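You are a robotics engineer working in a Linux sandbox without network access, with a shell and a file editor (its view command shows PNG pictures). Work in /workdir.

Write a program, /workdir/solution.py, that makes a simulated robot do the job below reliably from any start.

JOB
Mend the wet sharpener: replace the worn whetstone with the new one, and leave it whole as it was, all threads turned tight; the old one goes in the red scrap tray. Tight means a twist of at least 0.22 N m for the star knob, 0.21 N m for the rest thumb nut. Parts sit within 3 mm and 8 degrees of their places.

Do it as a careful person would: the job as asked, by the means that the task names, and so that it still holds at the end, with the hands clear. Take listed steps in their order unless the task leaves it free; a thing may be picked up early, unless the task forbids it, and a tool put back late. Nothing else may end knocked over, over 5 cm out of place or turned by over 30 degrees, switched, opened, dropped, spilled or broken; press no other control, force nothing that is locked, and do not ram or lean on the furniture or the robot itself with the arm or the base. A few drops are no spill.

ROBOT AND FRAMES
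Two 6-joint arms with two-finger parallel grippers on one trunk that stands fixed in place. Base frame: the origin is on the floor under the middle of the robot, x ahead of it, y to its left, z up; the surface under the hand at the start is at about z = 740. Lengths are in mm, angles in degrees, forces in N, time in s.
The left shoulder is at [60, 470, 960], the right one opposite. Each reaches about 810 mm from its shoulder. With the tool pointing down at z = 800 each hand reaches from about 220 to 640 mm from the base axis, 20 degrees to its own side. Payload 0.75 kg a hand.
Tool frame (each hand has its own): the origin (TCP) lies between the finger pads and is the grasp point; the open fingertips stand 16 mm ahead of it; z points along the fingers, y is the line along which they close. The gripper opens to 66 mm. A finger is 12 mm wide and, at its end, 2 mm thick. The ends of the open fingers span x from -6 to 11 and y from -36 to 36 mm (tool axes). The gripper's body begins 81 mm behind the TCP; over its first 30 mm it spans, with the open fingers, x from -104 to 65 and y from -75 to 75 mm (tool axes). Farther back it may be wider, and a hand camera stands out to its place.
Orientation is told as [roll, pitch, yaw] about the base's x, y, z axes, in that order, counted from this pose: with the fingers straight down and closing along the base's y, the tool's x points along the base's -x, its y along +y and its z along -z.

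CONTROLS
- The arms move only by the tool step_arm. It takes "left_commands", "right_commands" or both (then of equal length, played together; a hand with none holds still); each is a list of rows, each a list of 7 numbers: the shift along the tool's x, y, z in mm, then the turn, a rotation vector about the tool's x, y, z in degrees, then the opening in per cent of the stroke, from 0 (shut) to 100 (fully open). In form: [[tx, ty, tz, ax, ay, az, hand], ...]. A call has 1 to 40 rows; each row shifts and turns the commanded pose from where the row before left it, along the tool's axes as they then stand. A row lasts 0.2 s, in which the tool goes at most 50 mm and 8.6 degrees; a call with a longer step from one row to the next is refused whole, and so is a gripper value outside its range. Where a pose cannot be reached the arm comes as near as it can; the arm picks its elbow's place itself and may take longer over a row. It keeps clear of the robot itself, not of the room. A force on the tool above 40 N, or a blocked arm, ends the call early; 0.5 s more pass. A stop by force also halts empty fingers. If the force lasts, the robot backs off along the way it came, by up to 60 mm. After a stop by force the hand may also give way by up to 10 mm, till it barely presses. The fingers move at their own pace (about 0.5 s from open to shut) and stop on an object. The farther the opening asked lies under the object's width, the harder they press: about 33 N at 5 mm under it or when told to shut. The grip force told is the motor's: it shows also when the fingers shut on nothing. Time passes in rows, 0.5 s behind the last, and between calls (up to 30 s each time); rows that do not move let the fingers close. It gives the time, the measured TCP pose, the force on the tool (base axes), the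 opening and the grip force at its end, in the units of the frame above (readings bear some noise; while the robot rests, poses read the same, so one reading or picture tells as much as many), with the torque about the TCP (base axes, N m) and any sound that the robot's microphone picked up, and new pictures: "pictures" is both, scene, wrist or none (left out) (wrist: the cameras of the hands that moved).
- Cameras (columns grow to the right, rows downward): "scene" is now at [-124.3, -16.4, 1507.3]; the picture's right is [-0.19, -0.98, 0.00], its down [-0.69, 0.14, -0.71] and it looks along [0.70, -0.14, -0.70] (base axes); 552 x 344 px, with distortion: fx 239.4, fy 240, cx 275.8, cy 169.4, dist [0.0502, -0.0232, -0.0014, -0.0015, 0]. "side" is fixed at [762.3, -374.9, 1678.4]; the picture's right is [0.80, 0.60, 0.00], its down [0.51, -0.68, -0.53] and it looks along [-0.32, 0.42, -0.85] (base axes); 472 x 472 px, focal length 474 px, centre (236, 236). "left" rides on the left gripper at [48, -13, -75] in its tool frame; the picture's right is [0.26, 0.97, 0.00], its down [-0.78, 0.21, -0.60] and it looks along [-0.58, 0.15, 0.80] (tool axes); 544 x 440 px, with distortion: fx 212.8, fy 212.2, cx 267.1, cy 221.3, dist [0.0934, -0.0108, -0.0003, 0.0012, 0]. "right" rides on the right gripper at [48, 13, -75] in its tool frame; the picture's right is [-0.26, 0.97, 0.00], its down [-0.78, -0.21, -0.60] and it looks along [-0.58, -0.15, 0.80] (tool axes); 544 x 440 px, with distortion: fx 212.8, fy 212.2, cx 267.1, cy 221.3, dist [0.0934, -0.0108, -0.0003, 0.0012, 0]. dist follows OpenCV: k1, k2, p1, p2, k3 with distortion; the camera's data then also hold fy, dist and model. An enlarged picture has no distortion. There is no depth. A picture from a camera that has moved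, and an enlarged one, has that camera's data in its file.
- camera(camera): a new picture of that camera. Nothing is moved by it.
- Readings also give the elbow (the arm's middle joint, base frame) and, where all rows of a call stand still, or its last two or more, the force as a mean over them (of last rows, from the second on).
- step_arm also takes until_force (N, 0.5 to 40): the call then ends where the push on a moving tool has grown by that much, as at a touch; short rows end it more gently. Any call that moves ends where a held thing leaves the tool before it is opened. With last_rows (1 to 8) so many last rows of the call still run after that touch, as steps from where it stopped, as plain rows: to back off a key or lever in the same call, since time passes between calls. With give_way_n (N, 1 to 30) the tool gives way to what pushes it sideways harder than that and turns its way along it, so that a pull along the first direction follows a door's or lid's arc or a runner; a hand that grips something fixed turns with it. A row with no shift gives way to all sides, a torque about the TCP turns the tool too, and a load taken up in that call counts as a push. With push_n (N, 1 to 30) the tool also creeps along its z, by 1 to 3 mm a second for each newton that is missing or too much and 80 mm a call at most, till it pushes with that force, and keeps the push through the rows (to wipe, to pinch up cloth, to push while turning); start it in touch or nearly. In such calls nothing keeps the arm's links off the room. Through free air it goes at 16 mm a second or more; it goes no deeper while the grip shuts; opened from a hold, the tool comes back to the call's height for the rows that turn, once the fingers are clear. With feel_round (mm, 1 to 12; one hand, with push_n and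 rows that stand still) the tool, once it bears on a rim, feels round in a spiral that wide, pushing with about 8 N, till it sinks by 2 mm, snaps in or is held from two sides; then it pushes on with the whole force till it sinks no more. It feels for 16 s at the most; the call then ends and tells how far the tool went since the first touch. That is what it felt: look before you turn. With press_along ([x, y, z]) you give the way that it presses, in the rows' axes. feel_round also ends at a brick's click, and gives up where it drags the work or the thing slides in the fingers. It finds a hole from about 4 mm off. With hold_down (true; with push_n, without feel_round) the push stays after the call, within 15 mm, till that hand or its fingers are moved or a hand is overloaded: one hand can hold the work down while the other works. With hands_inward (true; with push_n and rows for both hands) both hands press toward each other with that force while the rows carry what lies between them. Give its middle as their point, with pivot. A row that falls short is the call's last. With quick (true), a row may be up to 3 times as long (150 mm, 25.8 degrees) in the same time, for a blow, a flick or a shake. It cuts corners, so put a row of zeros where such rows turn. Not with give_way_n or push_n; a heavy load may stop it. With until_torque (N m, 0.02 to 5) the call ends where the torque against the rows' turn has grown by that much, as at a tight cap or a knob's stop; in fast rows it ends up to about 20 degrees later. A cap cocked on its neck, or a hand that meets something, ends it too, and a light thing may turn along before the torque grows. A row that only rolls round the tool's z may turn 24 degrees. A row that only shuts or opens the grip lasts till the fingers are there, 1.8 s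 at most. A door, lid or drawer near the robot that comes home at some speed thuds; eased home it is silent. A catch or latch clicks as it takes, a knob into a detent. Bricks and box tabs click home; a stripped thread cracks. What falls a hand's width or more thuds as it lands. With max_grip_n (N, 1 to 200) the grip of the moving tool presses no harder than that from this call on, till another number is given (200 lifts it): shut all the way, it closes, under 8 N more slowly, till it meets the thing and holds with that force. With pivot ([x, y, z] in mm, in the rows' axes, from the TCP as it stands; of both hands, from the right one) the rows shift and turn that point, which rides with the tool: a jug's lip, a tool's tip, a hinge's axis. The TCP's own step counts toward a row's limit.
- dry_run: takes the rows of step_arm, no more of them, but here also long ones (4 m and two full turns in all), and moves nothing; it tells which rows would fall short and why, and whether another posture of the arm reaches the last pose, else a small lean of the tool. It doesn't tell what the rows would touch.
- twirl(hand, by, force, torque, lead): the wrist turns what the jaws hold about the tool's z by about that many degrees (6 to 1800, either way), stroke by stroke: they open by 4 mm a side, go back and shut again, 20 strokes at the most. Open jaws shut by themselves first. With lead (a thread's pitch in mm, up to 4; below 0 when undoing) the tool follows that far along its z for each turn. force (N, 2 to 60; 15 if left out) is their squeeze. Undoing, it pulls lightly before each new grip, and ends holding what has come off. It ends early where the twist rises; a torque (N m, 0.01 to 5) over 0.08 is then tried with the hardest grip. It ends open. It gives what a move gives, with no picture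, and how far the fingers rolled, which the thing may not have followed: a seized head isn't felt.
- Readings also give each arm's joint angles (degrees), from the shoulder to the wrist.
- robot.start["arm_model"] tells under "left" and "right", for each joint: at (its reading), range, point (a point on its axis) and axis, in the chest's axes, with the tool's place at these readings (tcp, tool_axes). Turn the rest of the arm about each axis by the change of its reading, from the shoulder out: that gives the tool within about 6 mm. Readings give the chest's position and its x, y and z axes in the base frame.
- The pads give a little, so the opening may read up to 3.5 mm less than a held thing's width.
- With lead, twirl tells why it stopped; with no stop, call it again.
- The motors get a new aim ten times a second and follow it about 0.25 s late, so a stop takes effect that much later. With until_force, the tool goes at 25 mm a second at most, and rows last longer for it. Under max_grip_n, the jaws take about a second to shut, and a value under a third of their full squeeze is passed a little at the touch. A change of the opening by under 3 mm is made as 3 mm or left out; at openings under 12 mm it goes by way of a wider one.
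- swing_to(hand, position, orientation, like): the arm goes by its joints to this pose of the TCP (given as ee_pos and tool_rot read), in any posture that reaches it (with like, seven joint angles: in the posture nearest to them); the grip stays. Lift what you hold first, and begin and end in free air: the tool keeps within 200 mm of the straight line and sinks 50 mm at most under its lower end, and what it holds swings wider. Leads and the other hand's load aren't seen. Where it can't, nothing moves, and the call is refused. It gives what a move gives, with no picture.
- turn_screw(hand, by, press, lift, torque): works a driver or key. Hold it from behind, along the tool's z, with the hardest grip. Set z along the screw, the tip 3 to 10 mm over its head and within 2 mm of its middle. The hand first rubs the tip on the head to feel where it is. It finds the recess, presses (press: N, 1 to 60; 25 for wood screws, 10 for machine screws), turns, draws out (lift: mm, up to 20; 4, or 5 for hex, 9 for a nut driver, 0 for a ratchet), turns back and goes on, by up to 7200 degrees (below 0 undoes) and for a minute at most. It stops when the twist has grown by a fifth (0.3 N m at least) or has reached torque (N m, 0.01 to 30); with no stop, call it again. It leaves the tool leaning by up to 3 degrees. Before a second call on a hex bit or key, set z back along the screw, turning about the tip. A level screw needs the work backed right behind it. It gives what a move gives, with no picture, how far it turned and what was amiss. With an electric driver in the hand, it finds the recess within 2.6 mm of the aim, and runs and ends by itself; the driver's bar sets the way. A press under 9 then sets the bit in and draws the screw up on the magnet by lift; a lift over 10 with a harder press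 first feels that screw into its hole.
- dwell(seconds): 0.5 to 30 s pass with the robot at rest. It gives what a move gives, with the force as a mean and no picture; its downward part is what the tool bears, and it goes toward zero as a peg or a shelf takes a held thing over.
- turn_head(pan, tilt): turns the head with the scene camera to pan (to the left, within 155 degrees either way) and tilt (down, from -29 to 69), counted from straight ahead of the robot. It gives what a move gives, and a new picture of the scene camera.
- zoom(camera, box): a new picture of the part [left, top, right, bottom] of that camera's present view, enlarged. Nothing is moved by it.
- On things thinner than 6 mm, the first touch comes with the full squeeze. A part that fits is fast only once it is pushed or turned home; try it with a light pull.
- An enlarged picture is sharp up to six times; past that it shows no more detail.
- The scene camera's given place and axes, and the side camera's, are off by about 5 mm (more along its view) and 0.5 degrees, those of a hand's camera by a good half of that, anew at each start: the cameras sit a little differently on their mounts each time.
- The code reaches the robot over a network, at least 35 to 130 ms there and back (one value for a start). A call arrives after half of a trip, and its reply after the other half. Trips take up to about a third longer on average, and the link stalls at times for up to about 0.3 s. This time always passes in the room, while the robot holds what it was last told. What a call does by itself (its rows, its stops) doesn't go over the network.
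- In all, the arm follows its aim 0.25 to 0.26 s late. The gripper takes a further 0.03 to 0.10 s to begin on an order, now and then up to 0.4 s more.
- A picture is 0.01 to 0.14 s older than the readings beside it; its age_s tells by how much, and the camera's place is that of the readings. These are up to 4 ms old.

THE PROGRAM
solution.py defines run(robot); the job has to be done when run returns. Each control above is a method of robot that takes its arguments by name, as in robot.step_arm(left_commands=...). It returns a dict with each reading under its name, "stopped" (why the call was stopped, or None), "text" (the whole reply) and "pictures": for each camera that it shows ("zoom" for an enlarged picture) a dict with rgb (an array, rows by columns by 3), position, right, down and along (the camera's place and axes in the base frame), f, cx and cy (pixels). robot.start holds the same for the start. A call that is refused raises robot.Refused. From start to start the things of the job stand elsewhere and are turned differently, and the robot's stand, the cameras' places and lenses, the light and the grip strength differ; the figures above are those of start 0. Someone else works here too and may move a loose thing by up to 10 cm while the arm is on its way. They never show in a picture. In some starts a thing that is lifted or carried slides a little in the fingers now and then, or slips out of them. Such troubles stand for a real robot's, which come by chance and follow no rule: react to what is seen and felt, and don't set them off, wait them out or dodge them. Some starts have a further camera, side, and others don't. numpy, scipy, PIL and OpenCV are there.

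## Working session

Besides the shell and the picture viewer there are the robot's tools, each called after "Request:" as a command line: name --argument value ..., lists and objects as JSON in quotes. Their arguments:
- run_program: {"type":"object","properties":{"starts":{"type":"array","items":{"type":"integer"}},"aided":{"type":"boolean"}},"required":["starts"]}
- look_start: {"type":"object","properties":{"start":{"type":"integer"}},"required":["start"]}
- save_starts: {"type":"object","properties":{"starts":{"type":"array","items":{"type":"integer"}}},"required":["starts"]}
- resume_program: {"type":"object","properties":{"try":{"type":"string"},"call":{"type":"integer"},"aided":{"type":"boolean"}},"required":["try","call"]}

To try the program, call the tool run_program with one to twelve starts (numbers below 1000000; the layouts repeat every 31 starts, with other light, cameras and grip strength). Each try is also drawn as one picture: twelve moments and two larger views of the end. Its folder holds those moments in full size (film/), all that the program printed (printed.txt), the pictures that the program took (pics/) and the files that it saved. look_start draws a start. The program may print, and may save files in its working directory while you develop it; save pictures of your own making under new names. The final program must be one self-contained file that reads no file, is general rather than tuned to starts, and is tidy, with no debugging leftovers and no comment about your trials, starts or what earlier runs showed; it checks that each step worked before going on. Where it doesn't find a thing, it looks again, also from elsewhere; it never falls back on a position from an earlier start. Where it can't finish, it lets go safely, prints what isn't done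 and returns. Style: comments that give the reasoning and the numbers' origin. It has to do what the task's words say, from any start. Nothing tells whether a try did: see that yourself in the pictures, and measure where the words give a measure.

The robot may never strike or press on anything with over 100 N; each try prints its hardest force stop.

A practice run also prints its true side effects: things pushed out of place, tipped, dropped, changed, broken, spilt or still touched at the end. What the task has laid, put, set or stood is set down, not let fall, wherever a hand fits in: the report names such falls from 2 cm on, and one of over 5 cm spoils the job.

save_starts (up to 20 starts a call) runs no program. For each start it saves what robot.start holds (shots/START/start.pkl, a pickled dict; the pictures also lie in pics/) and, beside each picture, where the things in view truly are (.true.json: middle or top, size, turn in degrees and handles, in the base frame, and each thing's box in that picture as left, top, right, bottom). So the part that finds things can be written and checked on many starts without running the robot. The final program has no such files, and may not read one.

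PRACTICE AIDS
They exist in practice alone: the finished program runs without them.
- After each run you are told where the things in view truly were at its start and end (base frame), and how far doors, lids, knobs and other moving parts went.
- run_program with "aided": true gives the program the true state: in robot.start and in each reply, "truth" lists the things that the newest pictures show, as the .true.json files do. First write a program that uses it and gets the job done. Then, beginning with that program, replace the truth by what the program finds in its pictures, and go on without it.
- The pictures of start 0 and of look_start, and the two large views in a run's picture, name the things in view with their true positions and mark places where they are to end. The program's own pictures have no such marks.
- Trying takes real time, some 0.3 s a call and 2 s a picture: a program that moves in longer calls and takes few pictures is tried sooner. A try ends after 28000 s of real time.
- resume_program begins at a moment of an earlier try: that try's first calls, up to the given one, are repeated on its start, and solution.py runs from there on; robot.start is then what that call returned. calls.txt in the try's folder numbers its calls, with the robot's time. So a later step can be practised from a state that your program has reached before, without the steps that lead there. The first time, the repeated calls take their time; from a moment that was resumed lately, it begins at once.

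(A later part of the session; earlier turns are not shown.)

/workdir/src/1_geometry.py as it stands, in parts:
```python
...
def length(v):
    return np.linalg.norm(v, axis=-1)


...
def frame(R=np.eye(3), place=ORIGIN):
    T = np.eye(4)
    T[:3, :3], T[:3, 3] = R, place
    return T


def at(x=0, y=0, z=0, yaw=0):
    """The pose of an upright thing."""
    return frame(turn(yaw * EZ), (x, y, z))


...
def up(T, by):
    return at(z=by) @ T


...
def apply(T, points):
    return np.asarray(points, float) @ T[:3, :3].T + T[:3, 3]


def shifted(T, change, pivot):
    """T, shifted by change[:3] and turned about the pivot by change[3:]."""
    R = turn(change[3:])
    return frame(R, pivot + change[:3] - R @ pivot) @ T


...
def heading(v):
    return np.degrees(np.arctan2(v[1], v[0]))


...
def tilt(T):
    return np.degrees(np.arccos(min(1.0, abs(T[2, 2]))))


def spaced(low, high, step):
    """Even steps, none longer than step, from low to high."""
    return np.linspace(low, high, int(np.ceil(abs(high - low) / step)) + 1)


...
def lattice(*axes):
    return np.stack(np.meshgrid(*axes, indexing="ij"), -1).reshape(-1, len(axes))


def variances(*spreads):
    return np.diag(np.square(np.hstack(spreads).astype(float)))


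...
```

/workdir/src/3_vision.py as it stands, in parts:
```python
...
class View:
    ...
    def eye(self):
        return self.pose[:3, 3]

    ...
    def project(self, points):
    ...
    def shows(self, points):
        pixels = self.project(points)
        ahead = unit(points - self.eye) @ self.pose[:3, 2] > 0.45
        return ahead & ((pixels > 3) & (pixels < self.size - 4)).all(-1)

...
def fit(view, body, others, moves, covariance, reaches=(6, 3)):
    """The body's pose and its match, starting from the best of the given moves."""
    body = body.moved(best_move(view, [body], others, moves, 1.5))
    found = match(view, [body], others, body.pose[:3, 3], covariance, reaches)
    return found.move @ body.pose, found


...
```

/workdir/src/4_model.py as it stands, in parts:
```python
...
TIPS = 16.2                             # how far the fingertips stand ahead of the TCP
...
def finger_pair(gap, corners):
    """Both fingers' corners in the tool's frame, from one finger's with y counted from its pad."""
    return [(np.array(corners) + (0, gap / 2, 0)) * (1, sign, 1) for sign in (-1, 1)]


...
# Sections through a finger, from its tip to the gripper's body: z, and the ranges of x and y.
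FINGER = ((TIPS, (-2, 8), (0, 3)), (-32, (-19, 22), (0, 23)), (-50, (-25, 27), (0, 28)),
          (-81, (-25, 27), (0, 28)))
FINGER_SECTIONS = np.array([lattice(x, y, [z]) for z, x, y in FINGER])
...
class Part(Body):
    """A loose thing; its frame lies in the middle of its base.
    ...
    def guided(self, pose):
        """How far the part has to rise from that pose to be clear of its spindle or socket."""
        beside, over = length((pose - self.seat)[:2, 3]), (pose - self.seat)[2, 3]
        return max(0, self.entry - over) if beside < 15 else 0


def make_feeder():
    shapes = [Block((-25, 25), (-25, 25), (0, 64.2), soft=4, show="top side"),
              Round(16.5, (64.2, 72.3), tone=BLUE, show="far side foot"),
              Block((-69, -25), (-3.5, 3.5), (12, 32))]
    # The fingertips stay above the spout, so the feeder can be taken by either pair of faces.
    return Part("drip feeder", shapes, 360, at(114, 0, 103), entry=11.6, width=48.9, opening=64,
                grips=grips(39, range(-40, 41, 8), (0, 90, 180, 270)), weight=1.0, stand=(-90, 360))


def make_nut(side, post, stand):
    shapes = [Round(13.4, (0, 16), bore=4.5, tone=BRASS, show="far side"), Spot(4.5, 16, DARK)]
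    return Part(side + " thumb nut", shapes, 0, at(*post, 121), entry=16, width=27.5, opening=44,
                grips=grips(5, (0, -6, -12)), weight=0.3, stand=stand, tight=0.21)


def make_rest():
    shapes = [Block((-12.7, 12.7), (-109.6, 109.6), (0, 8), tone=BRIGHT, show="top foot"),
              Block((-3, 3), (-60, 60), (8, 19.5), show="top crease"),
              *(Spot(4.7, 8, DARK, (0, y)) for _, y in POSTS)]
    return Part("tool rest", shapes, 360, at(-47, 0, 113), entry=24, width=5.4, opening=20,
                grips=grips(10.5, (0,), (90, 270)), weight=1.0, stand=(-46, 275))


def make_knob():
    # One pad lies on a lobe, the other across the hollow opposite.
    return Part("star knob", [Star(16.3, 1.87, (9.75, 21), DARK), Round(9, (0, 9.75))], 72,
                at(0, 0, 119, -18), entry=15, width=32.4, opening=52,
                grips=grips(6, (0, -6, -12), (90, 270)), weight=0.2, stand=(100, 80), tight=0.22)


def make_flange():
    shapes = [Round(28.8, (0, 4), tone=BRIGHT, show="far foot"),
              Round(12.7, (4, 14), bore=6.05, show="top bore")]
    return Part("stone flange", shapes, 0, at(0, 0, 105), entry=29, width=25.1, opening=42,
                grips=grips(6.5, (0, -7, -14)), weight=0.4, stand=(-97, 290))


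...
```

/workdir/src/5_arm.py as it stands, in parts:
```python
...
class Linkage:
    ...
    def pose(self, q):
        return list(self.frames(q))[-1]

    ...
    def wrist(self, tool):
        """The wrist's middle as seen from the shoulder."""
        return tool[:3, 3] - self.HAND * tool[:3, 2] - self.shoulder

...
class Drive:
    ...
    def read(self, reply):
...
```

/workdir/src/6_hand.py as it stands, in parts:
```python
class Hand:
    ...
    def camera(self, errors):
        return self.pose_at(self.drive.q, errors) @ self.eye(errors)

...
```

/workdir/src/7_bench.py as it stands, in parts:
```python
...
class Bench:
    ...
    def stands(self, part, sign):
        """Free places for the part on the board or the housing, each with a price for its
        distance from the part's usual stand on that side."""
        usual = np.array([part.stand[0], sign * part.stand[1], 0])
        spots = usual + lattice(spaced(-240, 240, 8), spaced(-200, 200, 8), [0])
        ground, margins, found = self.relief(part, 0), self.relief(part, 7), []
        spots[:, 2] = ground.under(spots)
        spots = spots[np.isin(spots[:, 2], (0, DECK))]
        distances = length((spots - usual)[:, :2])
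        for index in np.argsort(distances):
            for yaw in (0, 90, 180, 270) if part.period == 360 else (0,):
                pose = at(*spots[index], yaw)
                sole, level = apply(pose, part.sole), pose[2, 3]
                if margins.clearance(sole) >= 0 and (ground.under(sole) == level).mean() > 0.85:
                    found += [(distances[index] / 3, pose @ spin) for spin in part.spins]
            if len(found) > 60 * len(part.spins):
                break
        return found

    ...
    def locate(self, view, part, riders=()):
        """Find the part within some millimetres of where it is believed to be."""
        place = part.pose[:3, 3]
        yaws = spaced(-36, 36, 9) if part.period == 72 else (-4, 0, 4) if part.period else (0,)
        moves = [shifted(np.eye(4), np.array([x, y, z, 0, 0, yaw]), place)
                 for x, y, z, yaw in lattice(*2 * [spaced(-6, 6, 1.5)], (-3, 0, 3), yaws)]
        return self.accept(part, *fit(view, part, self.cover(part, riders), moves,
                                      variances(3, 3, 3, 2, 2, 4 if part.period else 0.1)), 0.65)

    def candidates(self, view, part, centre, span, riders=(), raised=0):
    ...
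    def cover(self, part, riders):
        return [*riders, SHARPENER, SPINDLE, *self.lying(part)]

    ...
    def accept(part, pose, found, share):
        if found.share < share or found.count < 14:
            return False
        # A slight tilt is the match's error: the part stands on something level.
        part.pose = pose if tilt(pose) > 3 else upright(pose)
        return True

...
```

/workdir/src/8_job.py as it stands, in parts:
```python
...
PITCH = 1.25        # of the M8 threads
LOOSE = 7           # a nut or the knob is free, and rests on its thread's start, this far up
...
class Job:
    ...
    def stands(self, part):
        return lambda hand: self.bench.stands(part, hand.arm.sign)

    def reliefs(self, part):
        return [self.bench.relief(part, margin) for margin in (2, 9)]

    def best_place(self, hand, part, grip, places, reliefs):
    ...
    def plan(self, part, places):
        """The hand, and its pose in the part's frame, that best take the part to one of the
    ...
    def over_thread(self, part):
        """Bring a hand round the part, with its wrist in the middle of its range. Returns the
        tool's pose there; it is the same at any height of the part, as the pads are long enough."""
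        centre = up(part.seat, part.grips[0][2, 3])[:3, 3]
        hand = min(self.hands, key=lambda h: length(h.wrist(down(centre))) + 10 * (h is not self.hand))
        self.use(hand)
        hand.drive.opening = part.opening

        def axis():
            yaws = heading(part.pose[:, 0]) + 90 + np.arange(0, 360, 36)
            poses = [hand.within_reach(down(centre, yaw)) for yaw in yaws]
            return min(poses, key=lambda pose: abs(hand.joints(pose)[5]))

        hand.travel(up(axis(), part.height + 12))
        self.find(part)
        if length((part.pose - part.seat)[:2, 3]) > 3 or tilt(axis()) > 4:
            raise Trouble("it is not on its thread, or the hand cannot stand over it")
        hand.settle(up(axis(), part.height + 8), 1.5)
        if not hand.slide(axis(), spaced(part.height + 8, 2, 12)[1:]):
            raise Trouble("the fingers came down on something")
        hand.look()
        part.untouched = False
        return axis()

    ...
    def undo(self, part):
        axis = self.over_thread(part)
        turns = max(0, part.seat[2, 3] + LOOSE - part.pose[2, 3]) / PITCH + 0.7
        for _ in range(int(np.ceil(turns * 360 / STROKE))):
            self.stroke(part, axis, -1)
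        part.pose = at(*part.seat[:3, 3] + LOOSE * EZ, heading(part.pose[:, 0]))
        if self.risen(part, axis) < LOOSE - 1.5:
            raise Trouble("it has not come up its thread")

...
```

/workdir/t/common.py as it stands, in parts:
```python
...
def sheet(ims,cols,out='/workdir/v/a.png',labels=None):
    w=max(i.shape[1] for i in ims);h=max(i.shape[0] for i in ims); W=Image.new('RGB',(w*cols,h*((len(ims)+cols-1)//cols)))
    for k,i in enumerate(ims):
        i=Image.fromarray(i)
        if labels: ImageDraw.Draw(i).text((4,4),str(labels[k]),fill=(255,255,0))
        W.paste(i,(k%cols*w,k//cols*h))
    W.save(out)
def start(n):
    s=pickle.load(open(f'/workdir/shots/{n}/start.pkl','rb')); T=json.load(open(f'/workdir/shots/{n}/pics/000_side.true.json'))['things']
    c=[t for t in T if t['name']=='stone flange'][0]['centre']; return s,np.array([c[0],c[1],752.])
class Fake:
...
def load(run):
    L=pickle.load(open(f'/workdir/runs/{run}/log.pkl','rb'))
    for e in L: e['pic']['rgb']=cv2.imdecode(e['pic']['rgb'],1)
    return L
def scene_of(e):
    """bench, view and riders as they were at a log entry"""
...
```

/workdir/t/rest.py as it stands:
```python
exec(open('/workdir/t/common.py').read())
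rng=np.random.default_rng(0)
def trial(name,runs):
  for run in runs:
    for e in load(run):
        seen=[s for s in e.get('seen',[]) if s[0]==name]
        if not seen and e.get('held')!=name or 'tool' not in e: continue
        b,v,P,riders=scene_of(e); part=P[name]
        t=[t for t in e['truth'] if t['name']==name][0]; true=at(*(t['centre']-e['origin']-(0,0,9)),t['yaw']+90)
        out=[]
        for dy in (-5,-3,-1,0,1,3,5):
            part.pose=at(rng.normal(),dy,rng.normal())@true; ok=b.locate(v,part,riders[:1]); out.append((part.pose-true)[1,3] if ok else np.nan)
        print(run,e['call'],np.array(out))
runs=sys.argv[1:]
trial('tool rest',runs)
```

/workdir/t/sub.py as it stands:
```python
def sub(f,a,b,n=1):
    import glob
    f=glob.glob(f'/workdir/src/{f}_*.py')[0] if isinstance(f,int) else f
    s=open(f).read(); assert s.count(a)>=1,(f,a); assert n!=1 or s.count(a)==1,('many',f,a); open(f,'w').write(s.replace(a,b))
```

View /workdir/v/a.png

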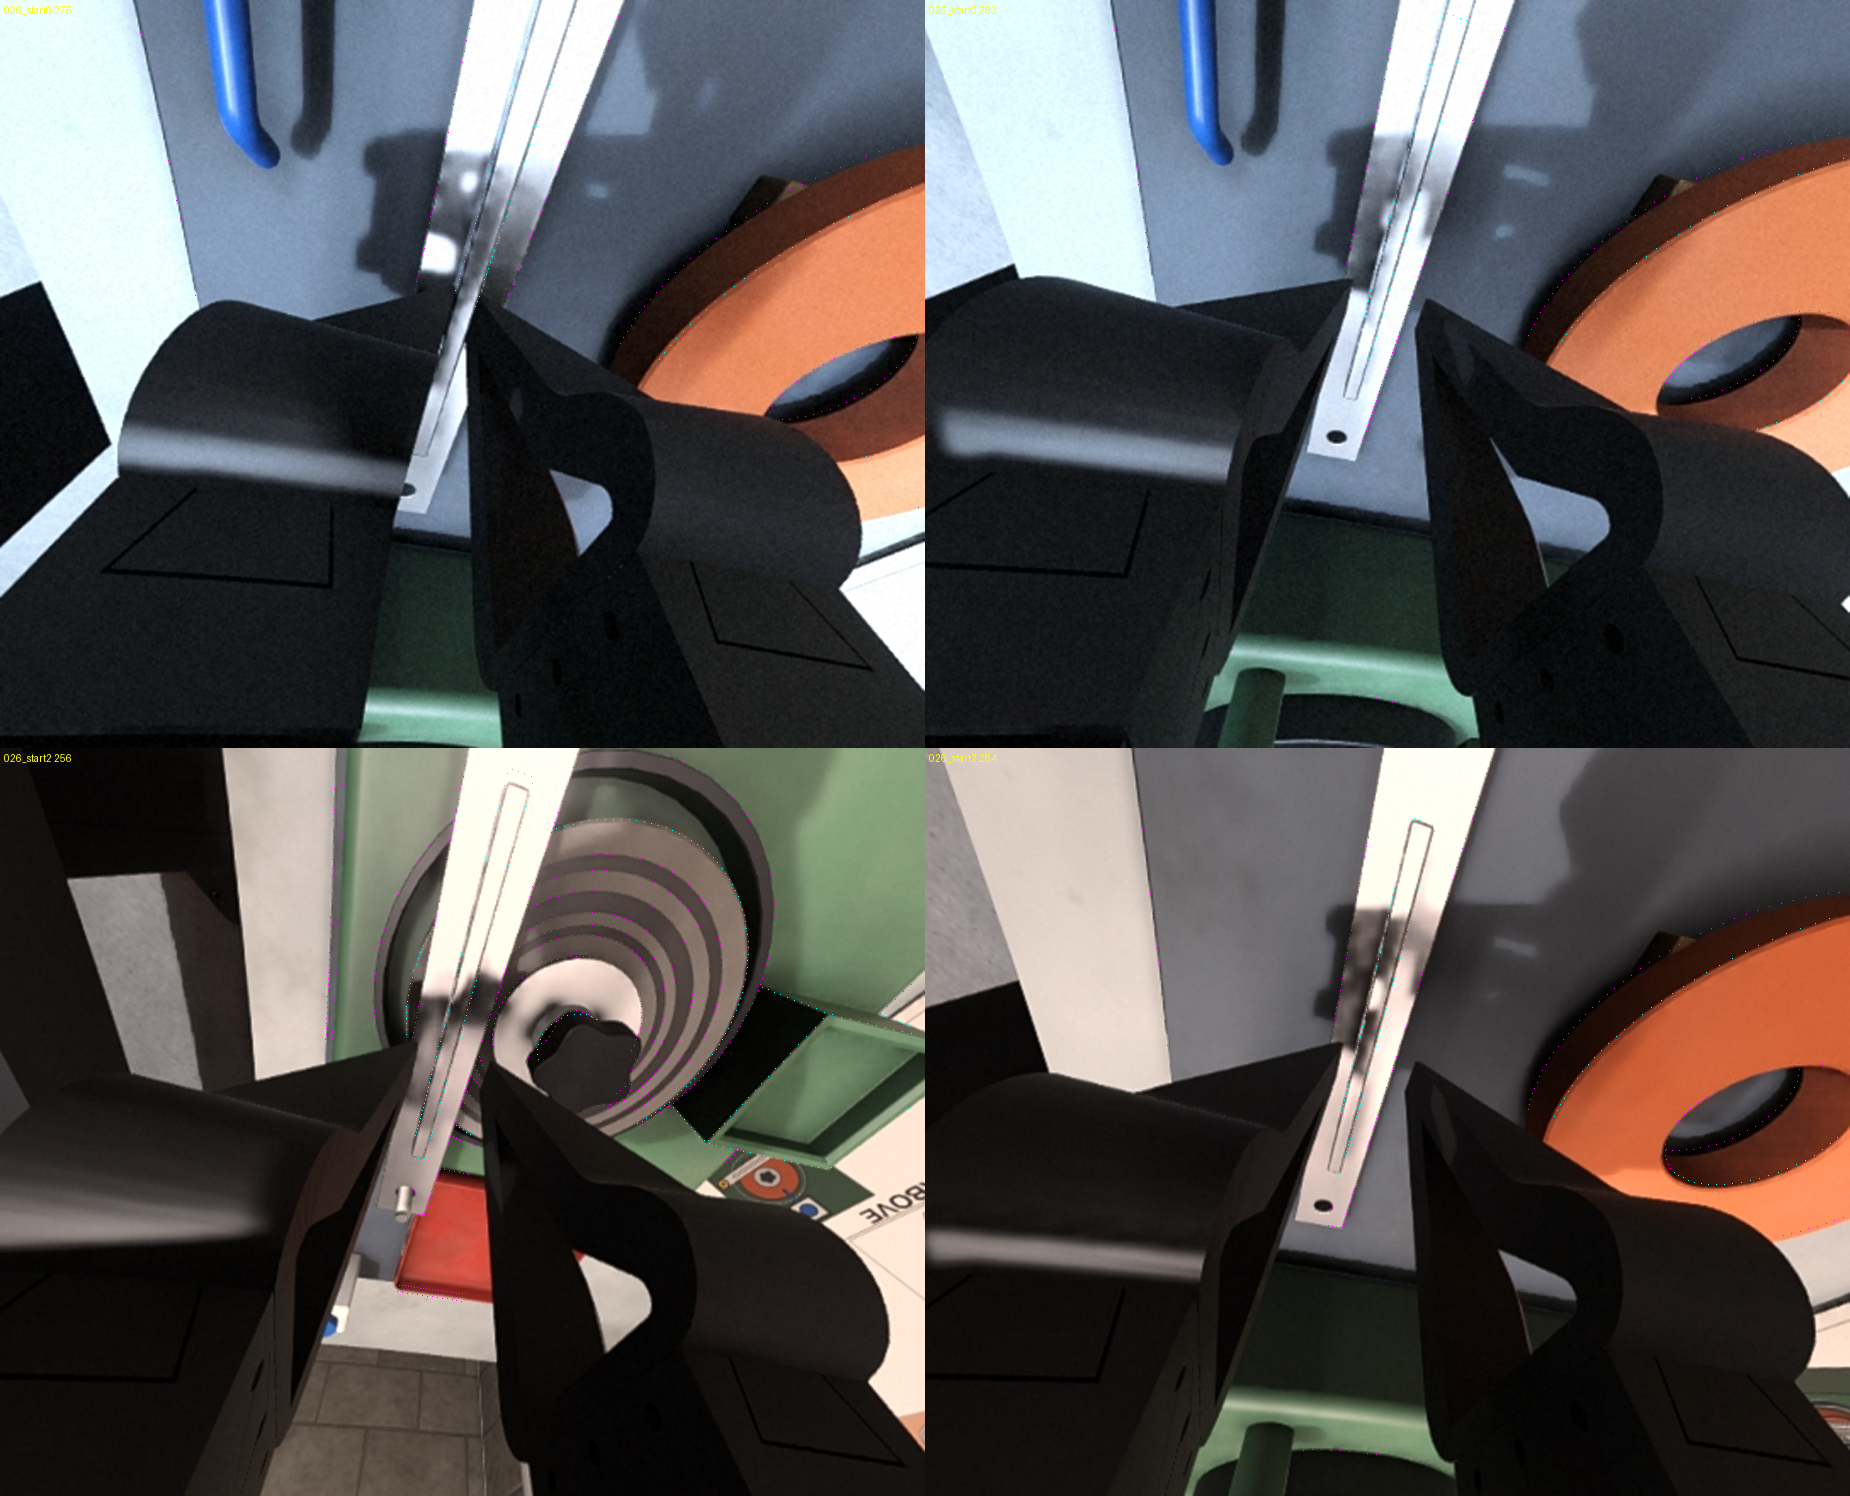

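```bash
cd /workdir && cat > t/mask.py <<'EOF'
exec(open('/workdir/t/common.py').read())
ims=[]
for run,c in (('026_start0',275),('026_start0',283),('026_start0',201),('026_start0',244),('026_start2',24),('026_start2',17)):
    L={e['call']:e for e in load(run)}; e=L[min(L,key=lambda k:abs(k-c))]; b,v,P,riders=scene_of(e); z=1.2
    im=cv2.resize(np.uint8(255*(e['pic']['rgb']/255)**.6),None,fx=z,fy=z,interpolation=cv2.INTER_CUBIC)
    for c3 in finger_pair(e['gap'],FINGER_SECTIONS.reshape(-1,3)):
        W=apply(e['tool'],c3); S=W.reshape(len(FINGER),4,3)
        segs=[(S[i,a],S[i,bb]) for i in range(len(S)) for a,bb in((0,1),(1,3),(3,2),(2,0))]+[(S[i,a],S[i+1,a]) for i in range(len(S)-1) for a in range(4)]
        for p,q in segs:
            pts=np.linspace(p,q,40); pts=pts[v.shows(pts)]
            if len(pts)>1: cv2.polylines(im,[np.int32((v.project(pts)+.5)*z)],False,(255,0,255),1)
    ims.append(im)
sheet(ims,3)
EOF
python t/mask.py
```

```text
(no output)
```

View /workdir/v/a.png

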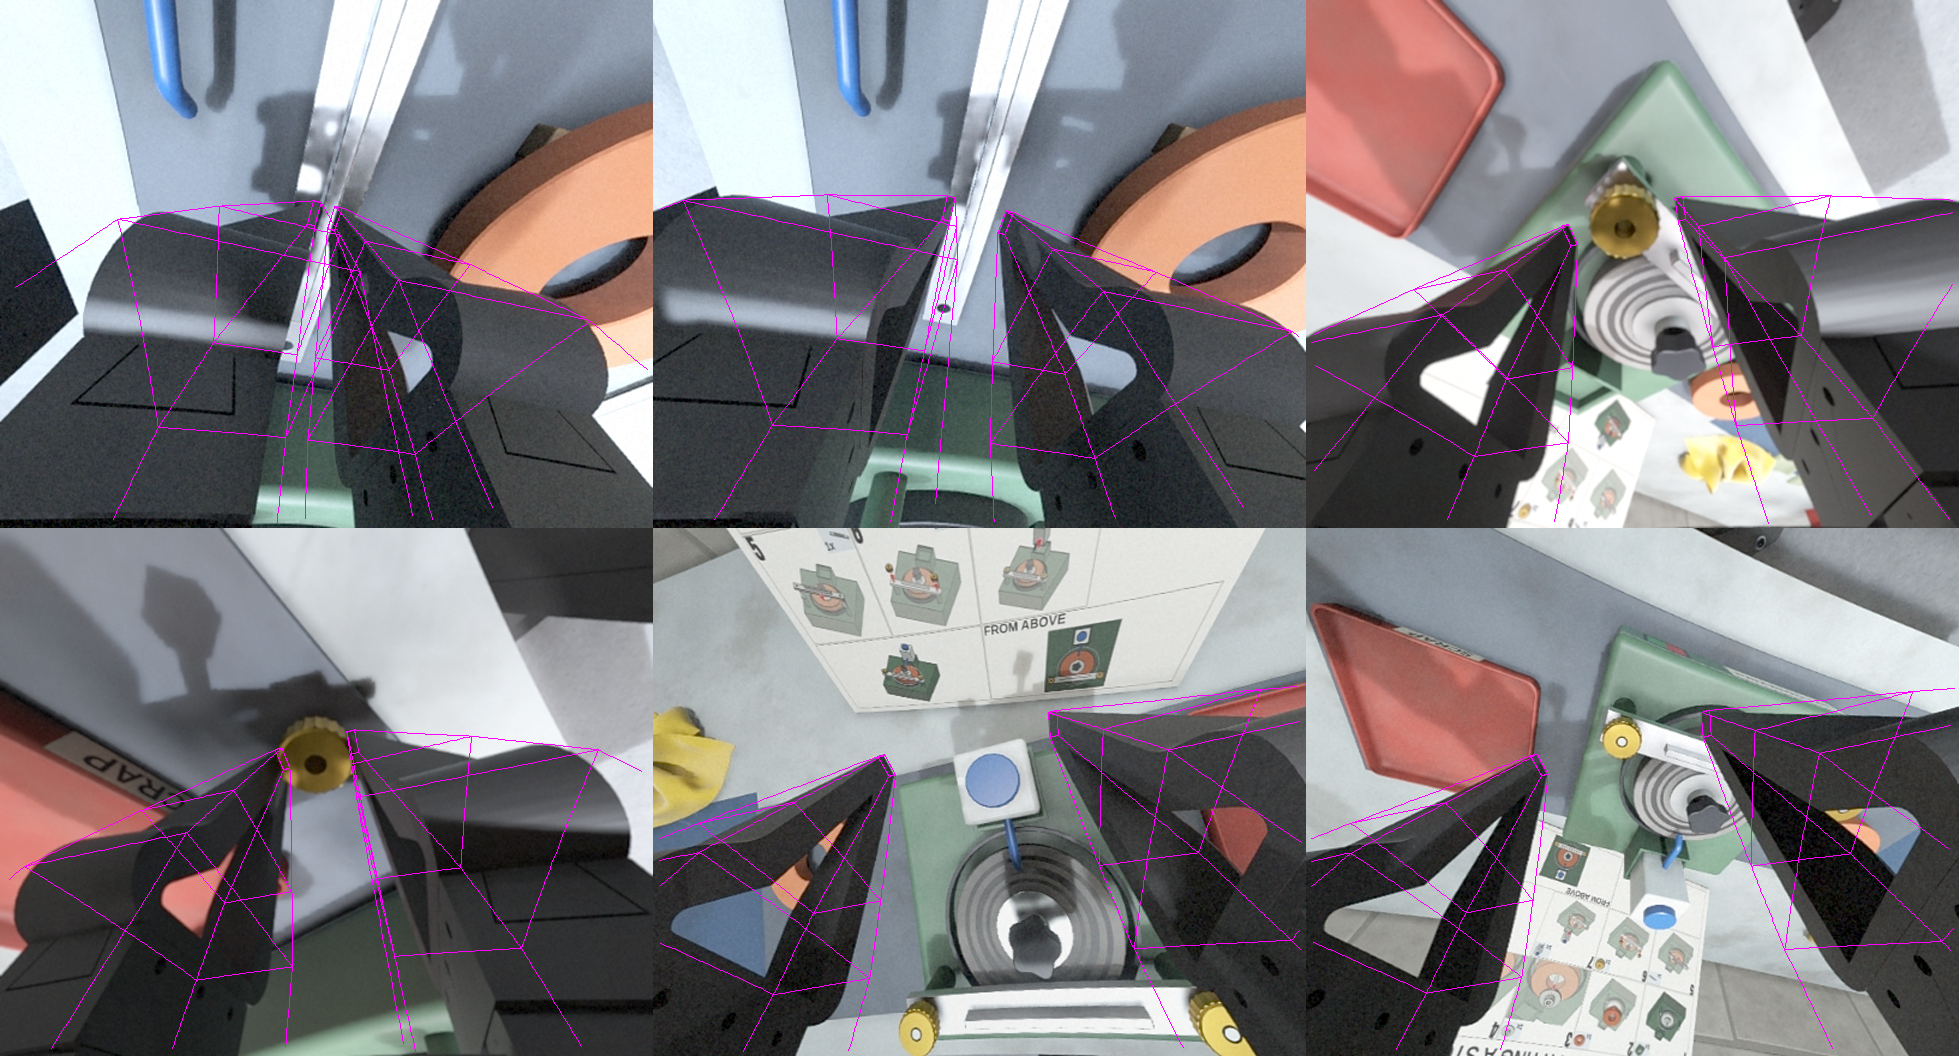

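```bash
cd /workdir && python - <<'EOF'
exec(open('/workdir/t/sub.py').read())
sub(4,'''FINGER = ((TIPS, (-2, 8), (0, 3)), (-32, (-19, 22), (0, 23)), (-50, (-25, 27), (0, 28)),
          (-81, (-25, 27), (0, 28)))''','''FINGER = ((TIPS, (-2, 8), (0, 3)), (-32, (-19, 22), (4.7, 23)), (-50, (-25, 27), (6.5, 28)),
          (-81, (-25, 27), (9.5, 32)))''')
EOF
python t/mask.py; python t/rest.py 026_start0 026_start2
```

```text
026_start0 255 [-0.08 -0.07 -0.08 -0.17 -0.08 -0.08 -0.07]
026_start0 259 [ 0.06 -4.8   2.82 -1.53  1.28  2.87  1.88]
026_start0 275 [-2.03 -1.5   1.73  1.5   4.01 -3.02  7.99]
026_start0 283 [0.79 0.58 1.   0.89 1.04 1.43 0.7 ]
026_start2 256 [-0.12 -5.27 -0.12  1.96  1.91  2.65  0.88]
026_start2 260 [-1.51 -0.16 -0.1  -0.09 -0.1  -0.1   1.54]
026_start2 273 [-0.55 -0.55 -0.57 -0.55 -0.55 -0.56 -0.56]
026_start2 284 [0.68 0.67 0.65 0.67 0.66 0.66 0.65]
```

View /workdir/v/a.png

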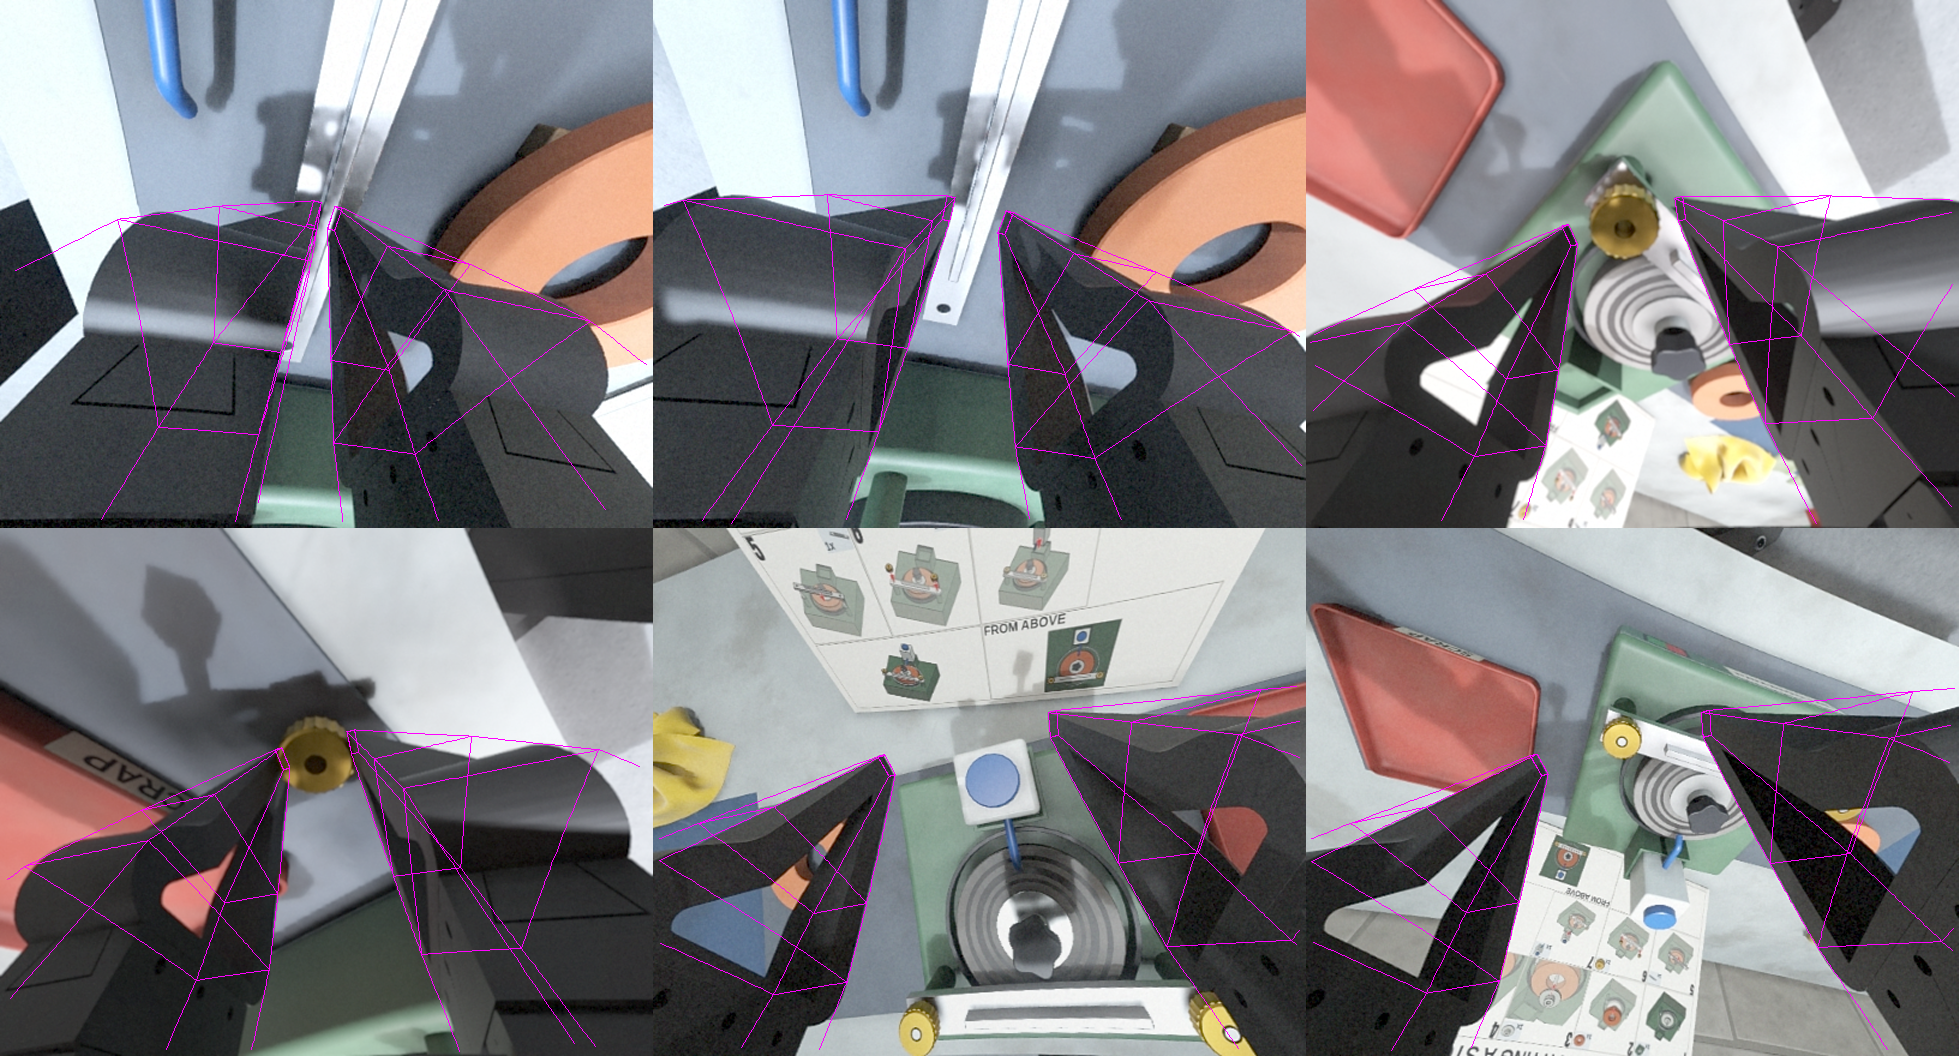

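```bash
cd /workdir && python - <<'EOF'
exec(open('/workdir/t/sub.py').read())
sub(7,'''        moves = [shifted(np.eye(4), np.array([x, y, z, 0, 0, yaw]), place)
                 for x, y, z, yaw in lattice(*2 * [spaced(-6, 6, 1.5)], (-3, 0, 3), yaws)]
        return self.accept(part, *fit(view, part, self.cover(part, riders), moves,
                                      variances(3, 3, 3, 2, 2, 4 if part.period else 0.1)), 0.65)
''','''        # Its own place is tried first; on its spindle or stud it has hardly any play sideways.
        for span, play, share in ((0, 0.6 if part.guided(part.pose) else 3, 0.72), (6, 3, 0.65)):
            moves = [shifted(np.eye(4), np.array([x, y, z, 0, 0, yaw]), place)
                     for x, y, z, yaw in lattice(*2 * [spaced(-span, span, 1.5)], (-3, 0, 3), yaws)]
            covariance = variances(play, play, 3, 2, 2, 4 if part.period else 0.1)
            if self.accept(part, *fit(view, part, self.cover(part, riders), moves, covariance), share):
                return True
        return False
''')
sub(7,"lattice(spaced(-240, 240, 8), spaced(-200, 200, 8), [0])","lattice(spaced(-240, 240, 4), spaced(-200, 200, 8), [0])")
sub(7,"if len(found) > 60 * len(part.spins):","if len(found) > 250 * len(part.spins):")
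sub(4,"stand=(-90, 360))","stand=(-95, 360))")
sub(4,'''    return Part("tool rest", shapes, 360, at(-47, 0, 113), entry=24, width=5.4, opening=20,
                grips=grips(10.5, (0,), (90, 270)), weight=1.0, stand=(-46, 275))''',
'''    # Held a little off its middle, the rib's near end shows in the hand's camera.
    ribs = [grip @ at(x=9) for grip in grips(10.5, (0,), (90, 270))]
    return Part("tool rest", shapes, 360, at(-47, 0, 113), entry=24, width=5.4, opening=20,
                grips=ribs, weight=1.0, stand=(-45, 275))''')
sub(4,"grips=grips(5, (0, -6, -12))","grips=grips(5, spaced(-12, 12, 6))")
sub(4,"grips=grips(6, (0, -6, -12), (90, 270))","grips=grips(6, spaced(-12, 12, 6), (90, 270))")
sub(4,"grips=grips(6.5, (0, -7, -14))","grips=grips(6.5, spaced(-14, 14, 7))")
sub(8,"centre = up(part.seat, part.grips[0][2, 3])[:3, 3]","centre = up(part.seat, min(part.grips, key=tilt)[2, 3])[:3, 3]")
sub(8,"/ PITCH + 0.7","/ PITCH + 1")
EOF
cat > t/plan.py <<'EOF'
exec(open('/workdir/t/common.py').read())
rng=np.random.default_rng(0)
for n in map(int,sys.argv[1:]):
    s,o=start(n); job=Job(Fake(s)); b=job.bench; b.robot_base=frame(place=-o); b.new.pose=at(85,275,12); b.tray.pose=at(70,-275); out=[]; t0=time.time()
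    def carry(part,places):
        c=job.plan(part,places)
        if c is None: out.append(f'{part.name}: NONE'); return False
        h,g=c; job.hand=h; g=g@at(*rng.normal(0,.7,3)); pr,place=job.best_place(h,part,g,places(h),job.reliefs(part))
        if place is None: out.append(f'{part.name}: NOPLACE'); return False
        out.append(f"{part.name} {h.drive.side[0]} p{tilt(g)*np.sign(g[2,0]):.0f} y{heading(-(part.pose@g)[:,0]):.0f}>{heading(-(place@g)[:,0]):.0f} s{length(h.wrist(part.pose@g)):.0f}>{length(h.wrist(place@g)):.0f} {place[:3,3].astype(int)} ${pr:.1f}")
        part.pose=at(*rng.normal(0,1,2))@place; part.untouched=False; return True
    way=[b.feeder,*b.nuts,b.rest,b.knob,b.flange]
    for p in way:
        if p.tight: p.pose=up(p.seat,LOOSE)
        carry(p,job.stands(p))
    carry(b.worn,lambda h:[(0,up(b.tray.pose,4)@s) for s in b.worn.spins])
    for p in [b.new,*way[::-1]]:
        pl=lambda h:[(0,up(p.seat,LOOSE if p.tight else 0)@s) for s in p.spins]
        if not carry(p,pl): carry(p,job.stands(p)); carry(p,pl)
        p.pose=p.seat
    print(n,o,round(time.time()-t0)); print('   '+'\n   '.join(out))
EOF
python t/plan.py 5 1 4 2
```

```text
5 [ 465. -150.  752.] 32
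   drip feeder r p16 y180>90 s577>313 [ -95 -360    0] $2.0
   left thumb nut r p0 y-45>-0 s566>336 [ -94 -198    0] $0.7
   right thumb nut r p0 y45>60 s448>324 [ -94 -238    0] $0.2
   tool rest r p0 y90>90 s494>359 [ -49 -275    0] $1.8
   star knob r p0 y36>126 s537>565 [100 -80  76] $1.3
   stone flange: NONE
   worn stone: NONE
   new stone: NONE
   new stone l p-24 y-75>-60 s506>463 [-45 200   0] $2.5
   new stone: NONE
   stone flange r p0 y15>15 s532>532 [  0   0 105] $0.2
   star knob r p0 y126>36 s567>536 [  0   0 126] $0.3
   tool rest r p0 y90>90 s358>493 [-47   0 113] $1.3
   right thumb nut r p0 y60>45 s322>447 [-47 -95 128] $0.1
   left thumb nut r p0 y-0>-45 s335>565 [-47  95 128] $1.4
   drip feeder r p16 y90>180 s313>577 [114   0 103] $3.9
1 [ 465. -100.  752.] 35
   drip feeder r p24 y180>90 s584>327 [ -95 -360    0] $2.7
   left thumb nut l p-12 y-60>-45 s570>444 [-94 198   0] $1.3
   right thumb nut r p0 y45>45 s475>340 [ -94 -238    0] $0.2
   tool rest r p0 y90>90 s527>368 [ -49 -275    0] $1.8
   star knob r p-6 y36>54 s547>571 [100 -80  76] $2.8
   stone flange r p-7 y15>60 s540>331 [-105 -186    0] $35.7
   worn stone r p-24 y45>105 s477>540 [  70 -275    4] $3.0
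   new stone l p-32 y-75>-30 s535>584 [ 0  0 85] $5.5
   stone flange r p-7 y60>15 s331>541 [  0   0 105] $0.9
   star knob r p-6 y54>36 s571>547 [  0   0 126] $0.9
   tool rest r p0 y90>90 s368>527 [-47   0 113] $1.3
   right thumb nut r p0 y45>45 s340>475 [-47 -95 128] $0.0
   left thumb nut l p-12 y-45>-45 s445>569 [-47  95 128] $2.4
   drip feeder r p24 y90>180 s327>584 [114   0 103] $5.0
4 [ 415. -150.  752.] 38
   drip feeder r p0 y180>90 s585>267 [ -95 -360    0] $0.6
   left thumb nut r p0 y-45>-0 s536>290 [ -94 -198    0] $0.7
   right thumb nut r p0 y45>45 s408>275 [ -94 -238    0] $0.2
   tool rest r p0 y90>90 s460>310 [ -49 -275    0] $1.8
   star knob r p0 y36>126 s500>522 [100 -80  76] $0.5
   stone flange: NONE
   worn stone: NONE
   new stone: NONE
   new stone l p-24 y-75>-60 s466>436 [-45 200   0] $2.4
   new stone: NONE
   stone flange r p0 y15>15 s494>494 [  0   0 105] $0.2
   star knob r p0 y126>36 s522>500 [  0   0 126] $0.3
   tool rest r p0 y90>90 s308>458 [-47   0 113] $1.3
   right thumb nut r p0 y60>45 s277>409 [-47 -95 128] $0.1
   left thumb nut r p0 y-0>-30 s288>535 [-47  95 128] $0.5
   drip feeder r p0 y90>180 s269>586 [114   0 103] $2.8
2 [415.   0. 752.] 37
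   drip feeder l p40 y180>-90 s582>358 [-95 360   0] $4.2
   left thumb nut l p0 y-45>-0 s506>378 [-94 198   0] $0.8
   right thumb nut r p0 y45>45 s508>352 [ -94 -238    0] $0.1
   tool rest l p0 y-90>-90 s572>363 [-45 275   0] $0.3
   star knob l p-12 y-36>-90 s565>580 [100  80  76] $3.3
   stone flange r p-7 y30>45 s579>291 [ -97 -290    0] $0.9
   worn stone r p-24 y45>105 s508>507 [  70 -275    4] $2.9
   new stone l p-24 y-105>-45 s521>507 [ 0  0 85] $2.8
   stone flange r p-7 y45>30 s293>579 [  0   0 105] $2.8
   star knob l p-12 y-90>-36 s579>567 [  0   0 126] $2.6
   tool rest l p0 y-90>-90 s361>570 [-47   0 113] $2.6
   right thumb nut r p0 y45>45 s352>507 [-47 -95 128] $0.0
   left thumb nut l p0 y-0>-45 s378>507 [-47  95 128] $0.0
   drip feeder l p40 y-90>180 s358>584 [114   0 103] $6.4
```

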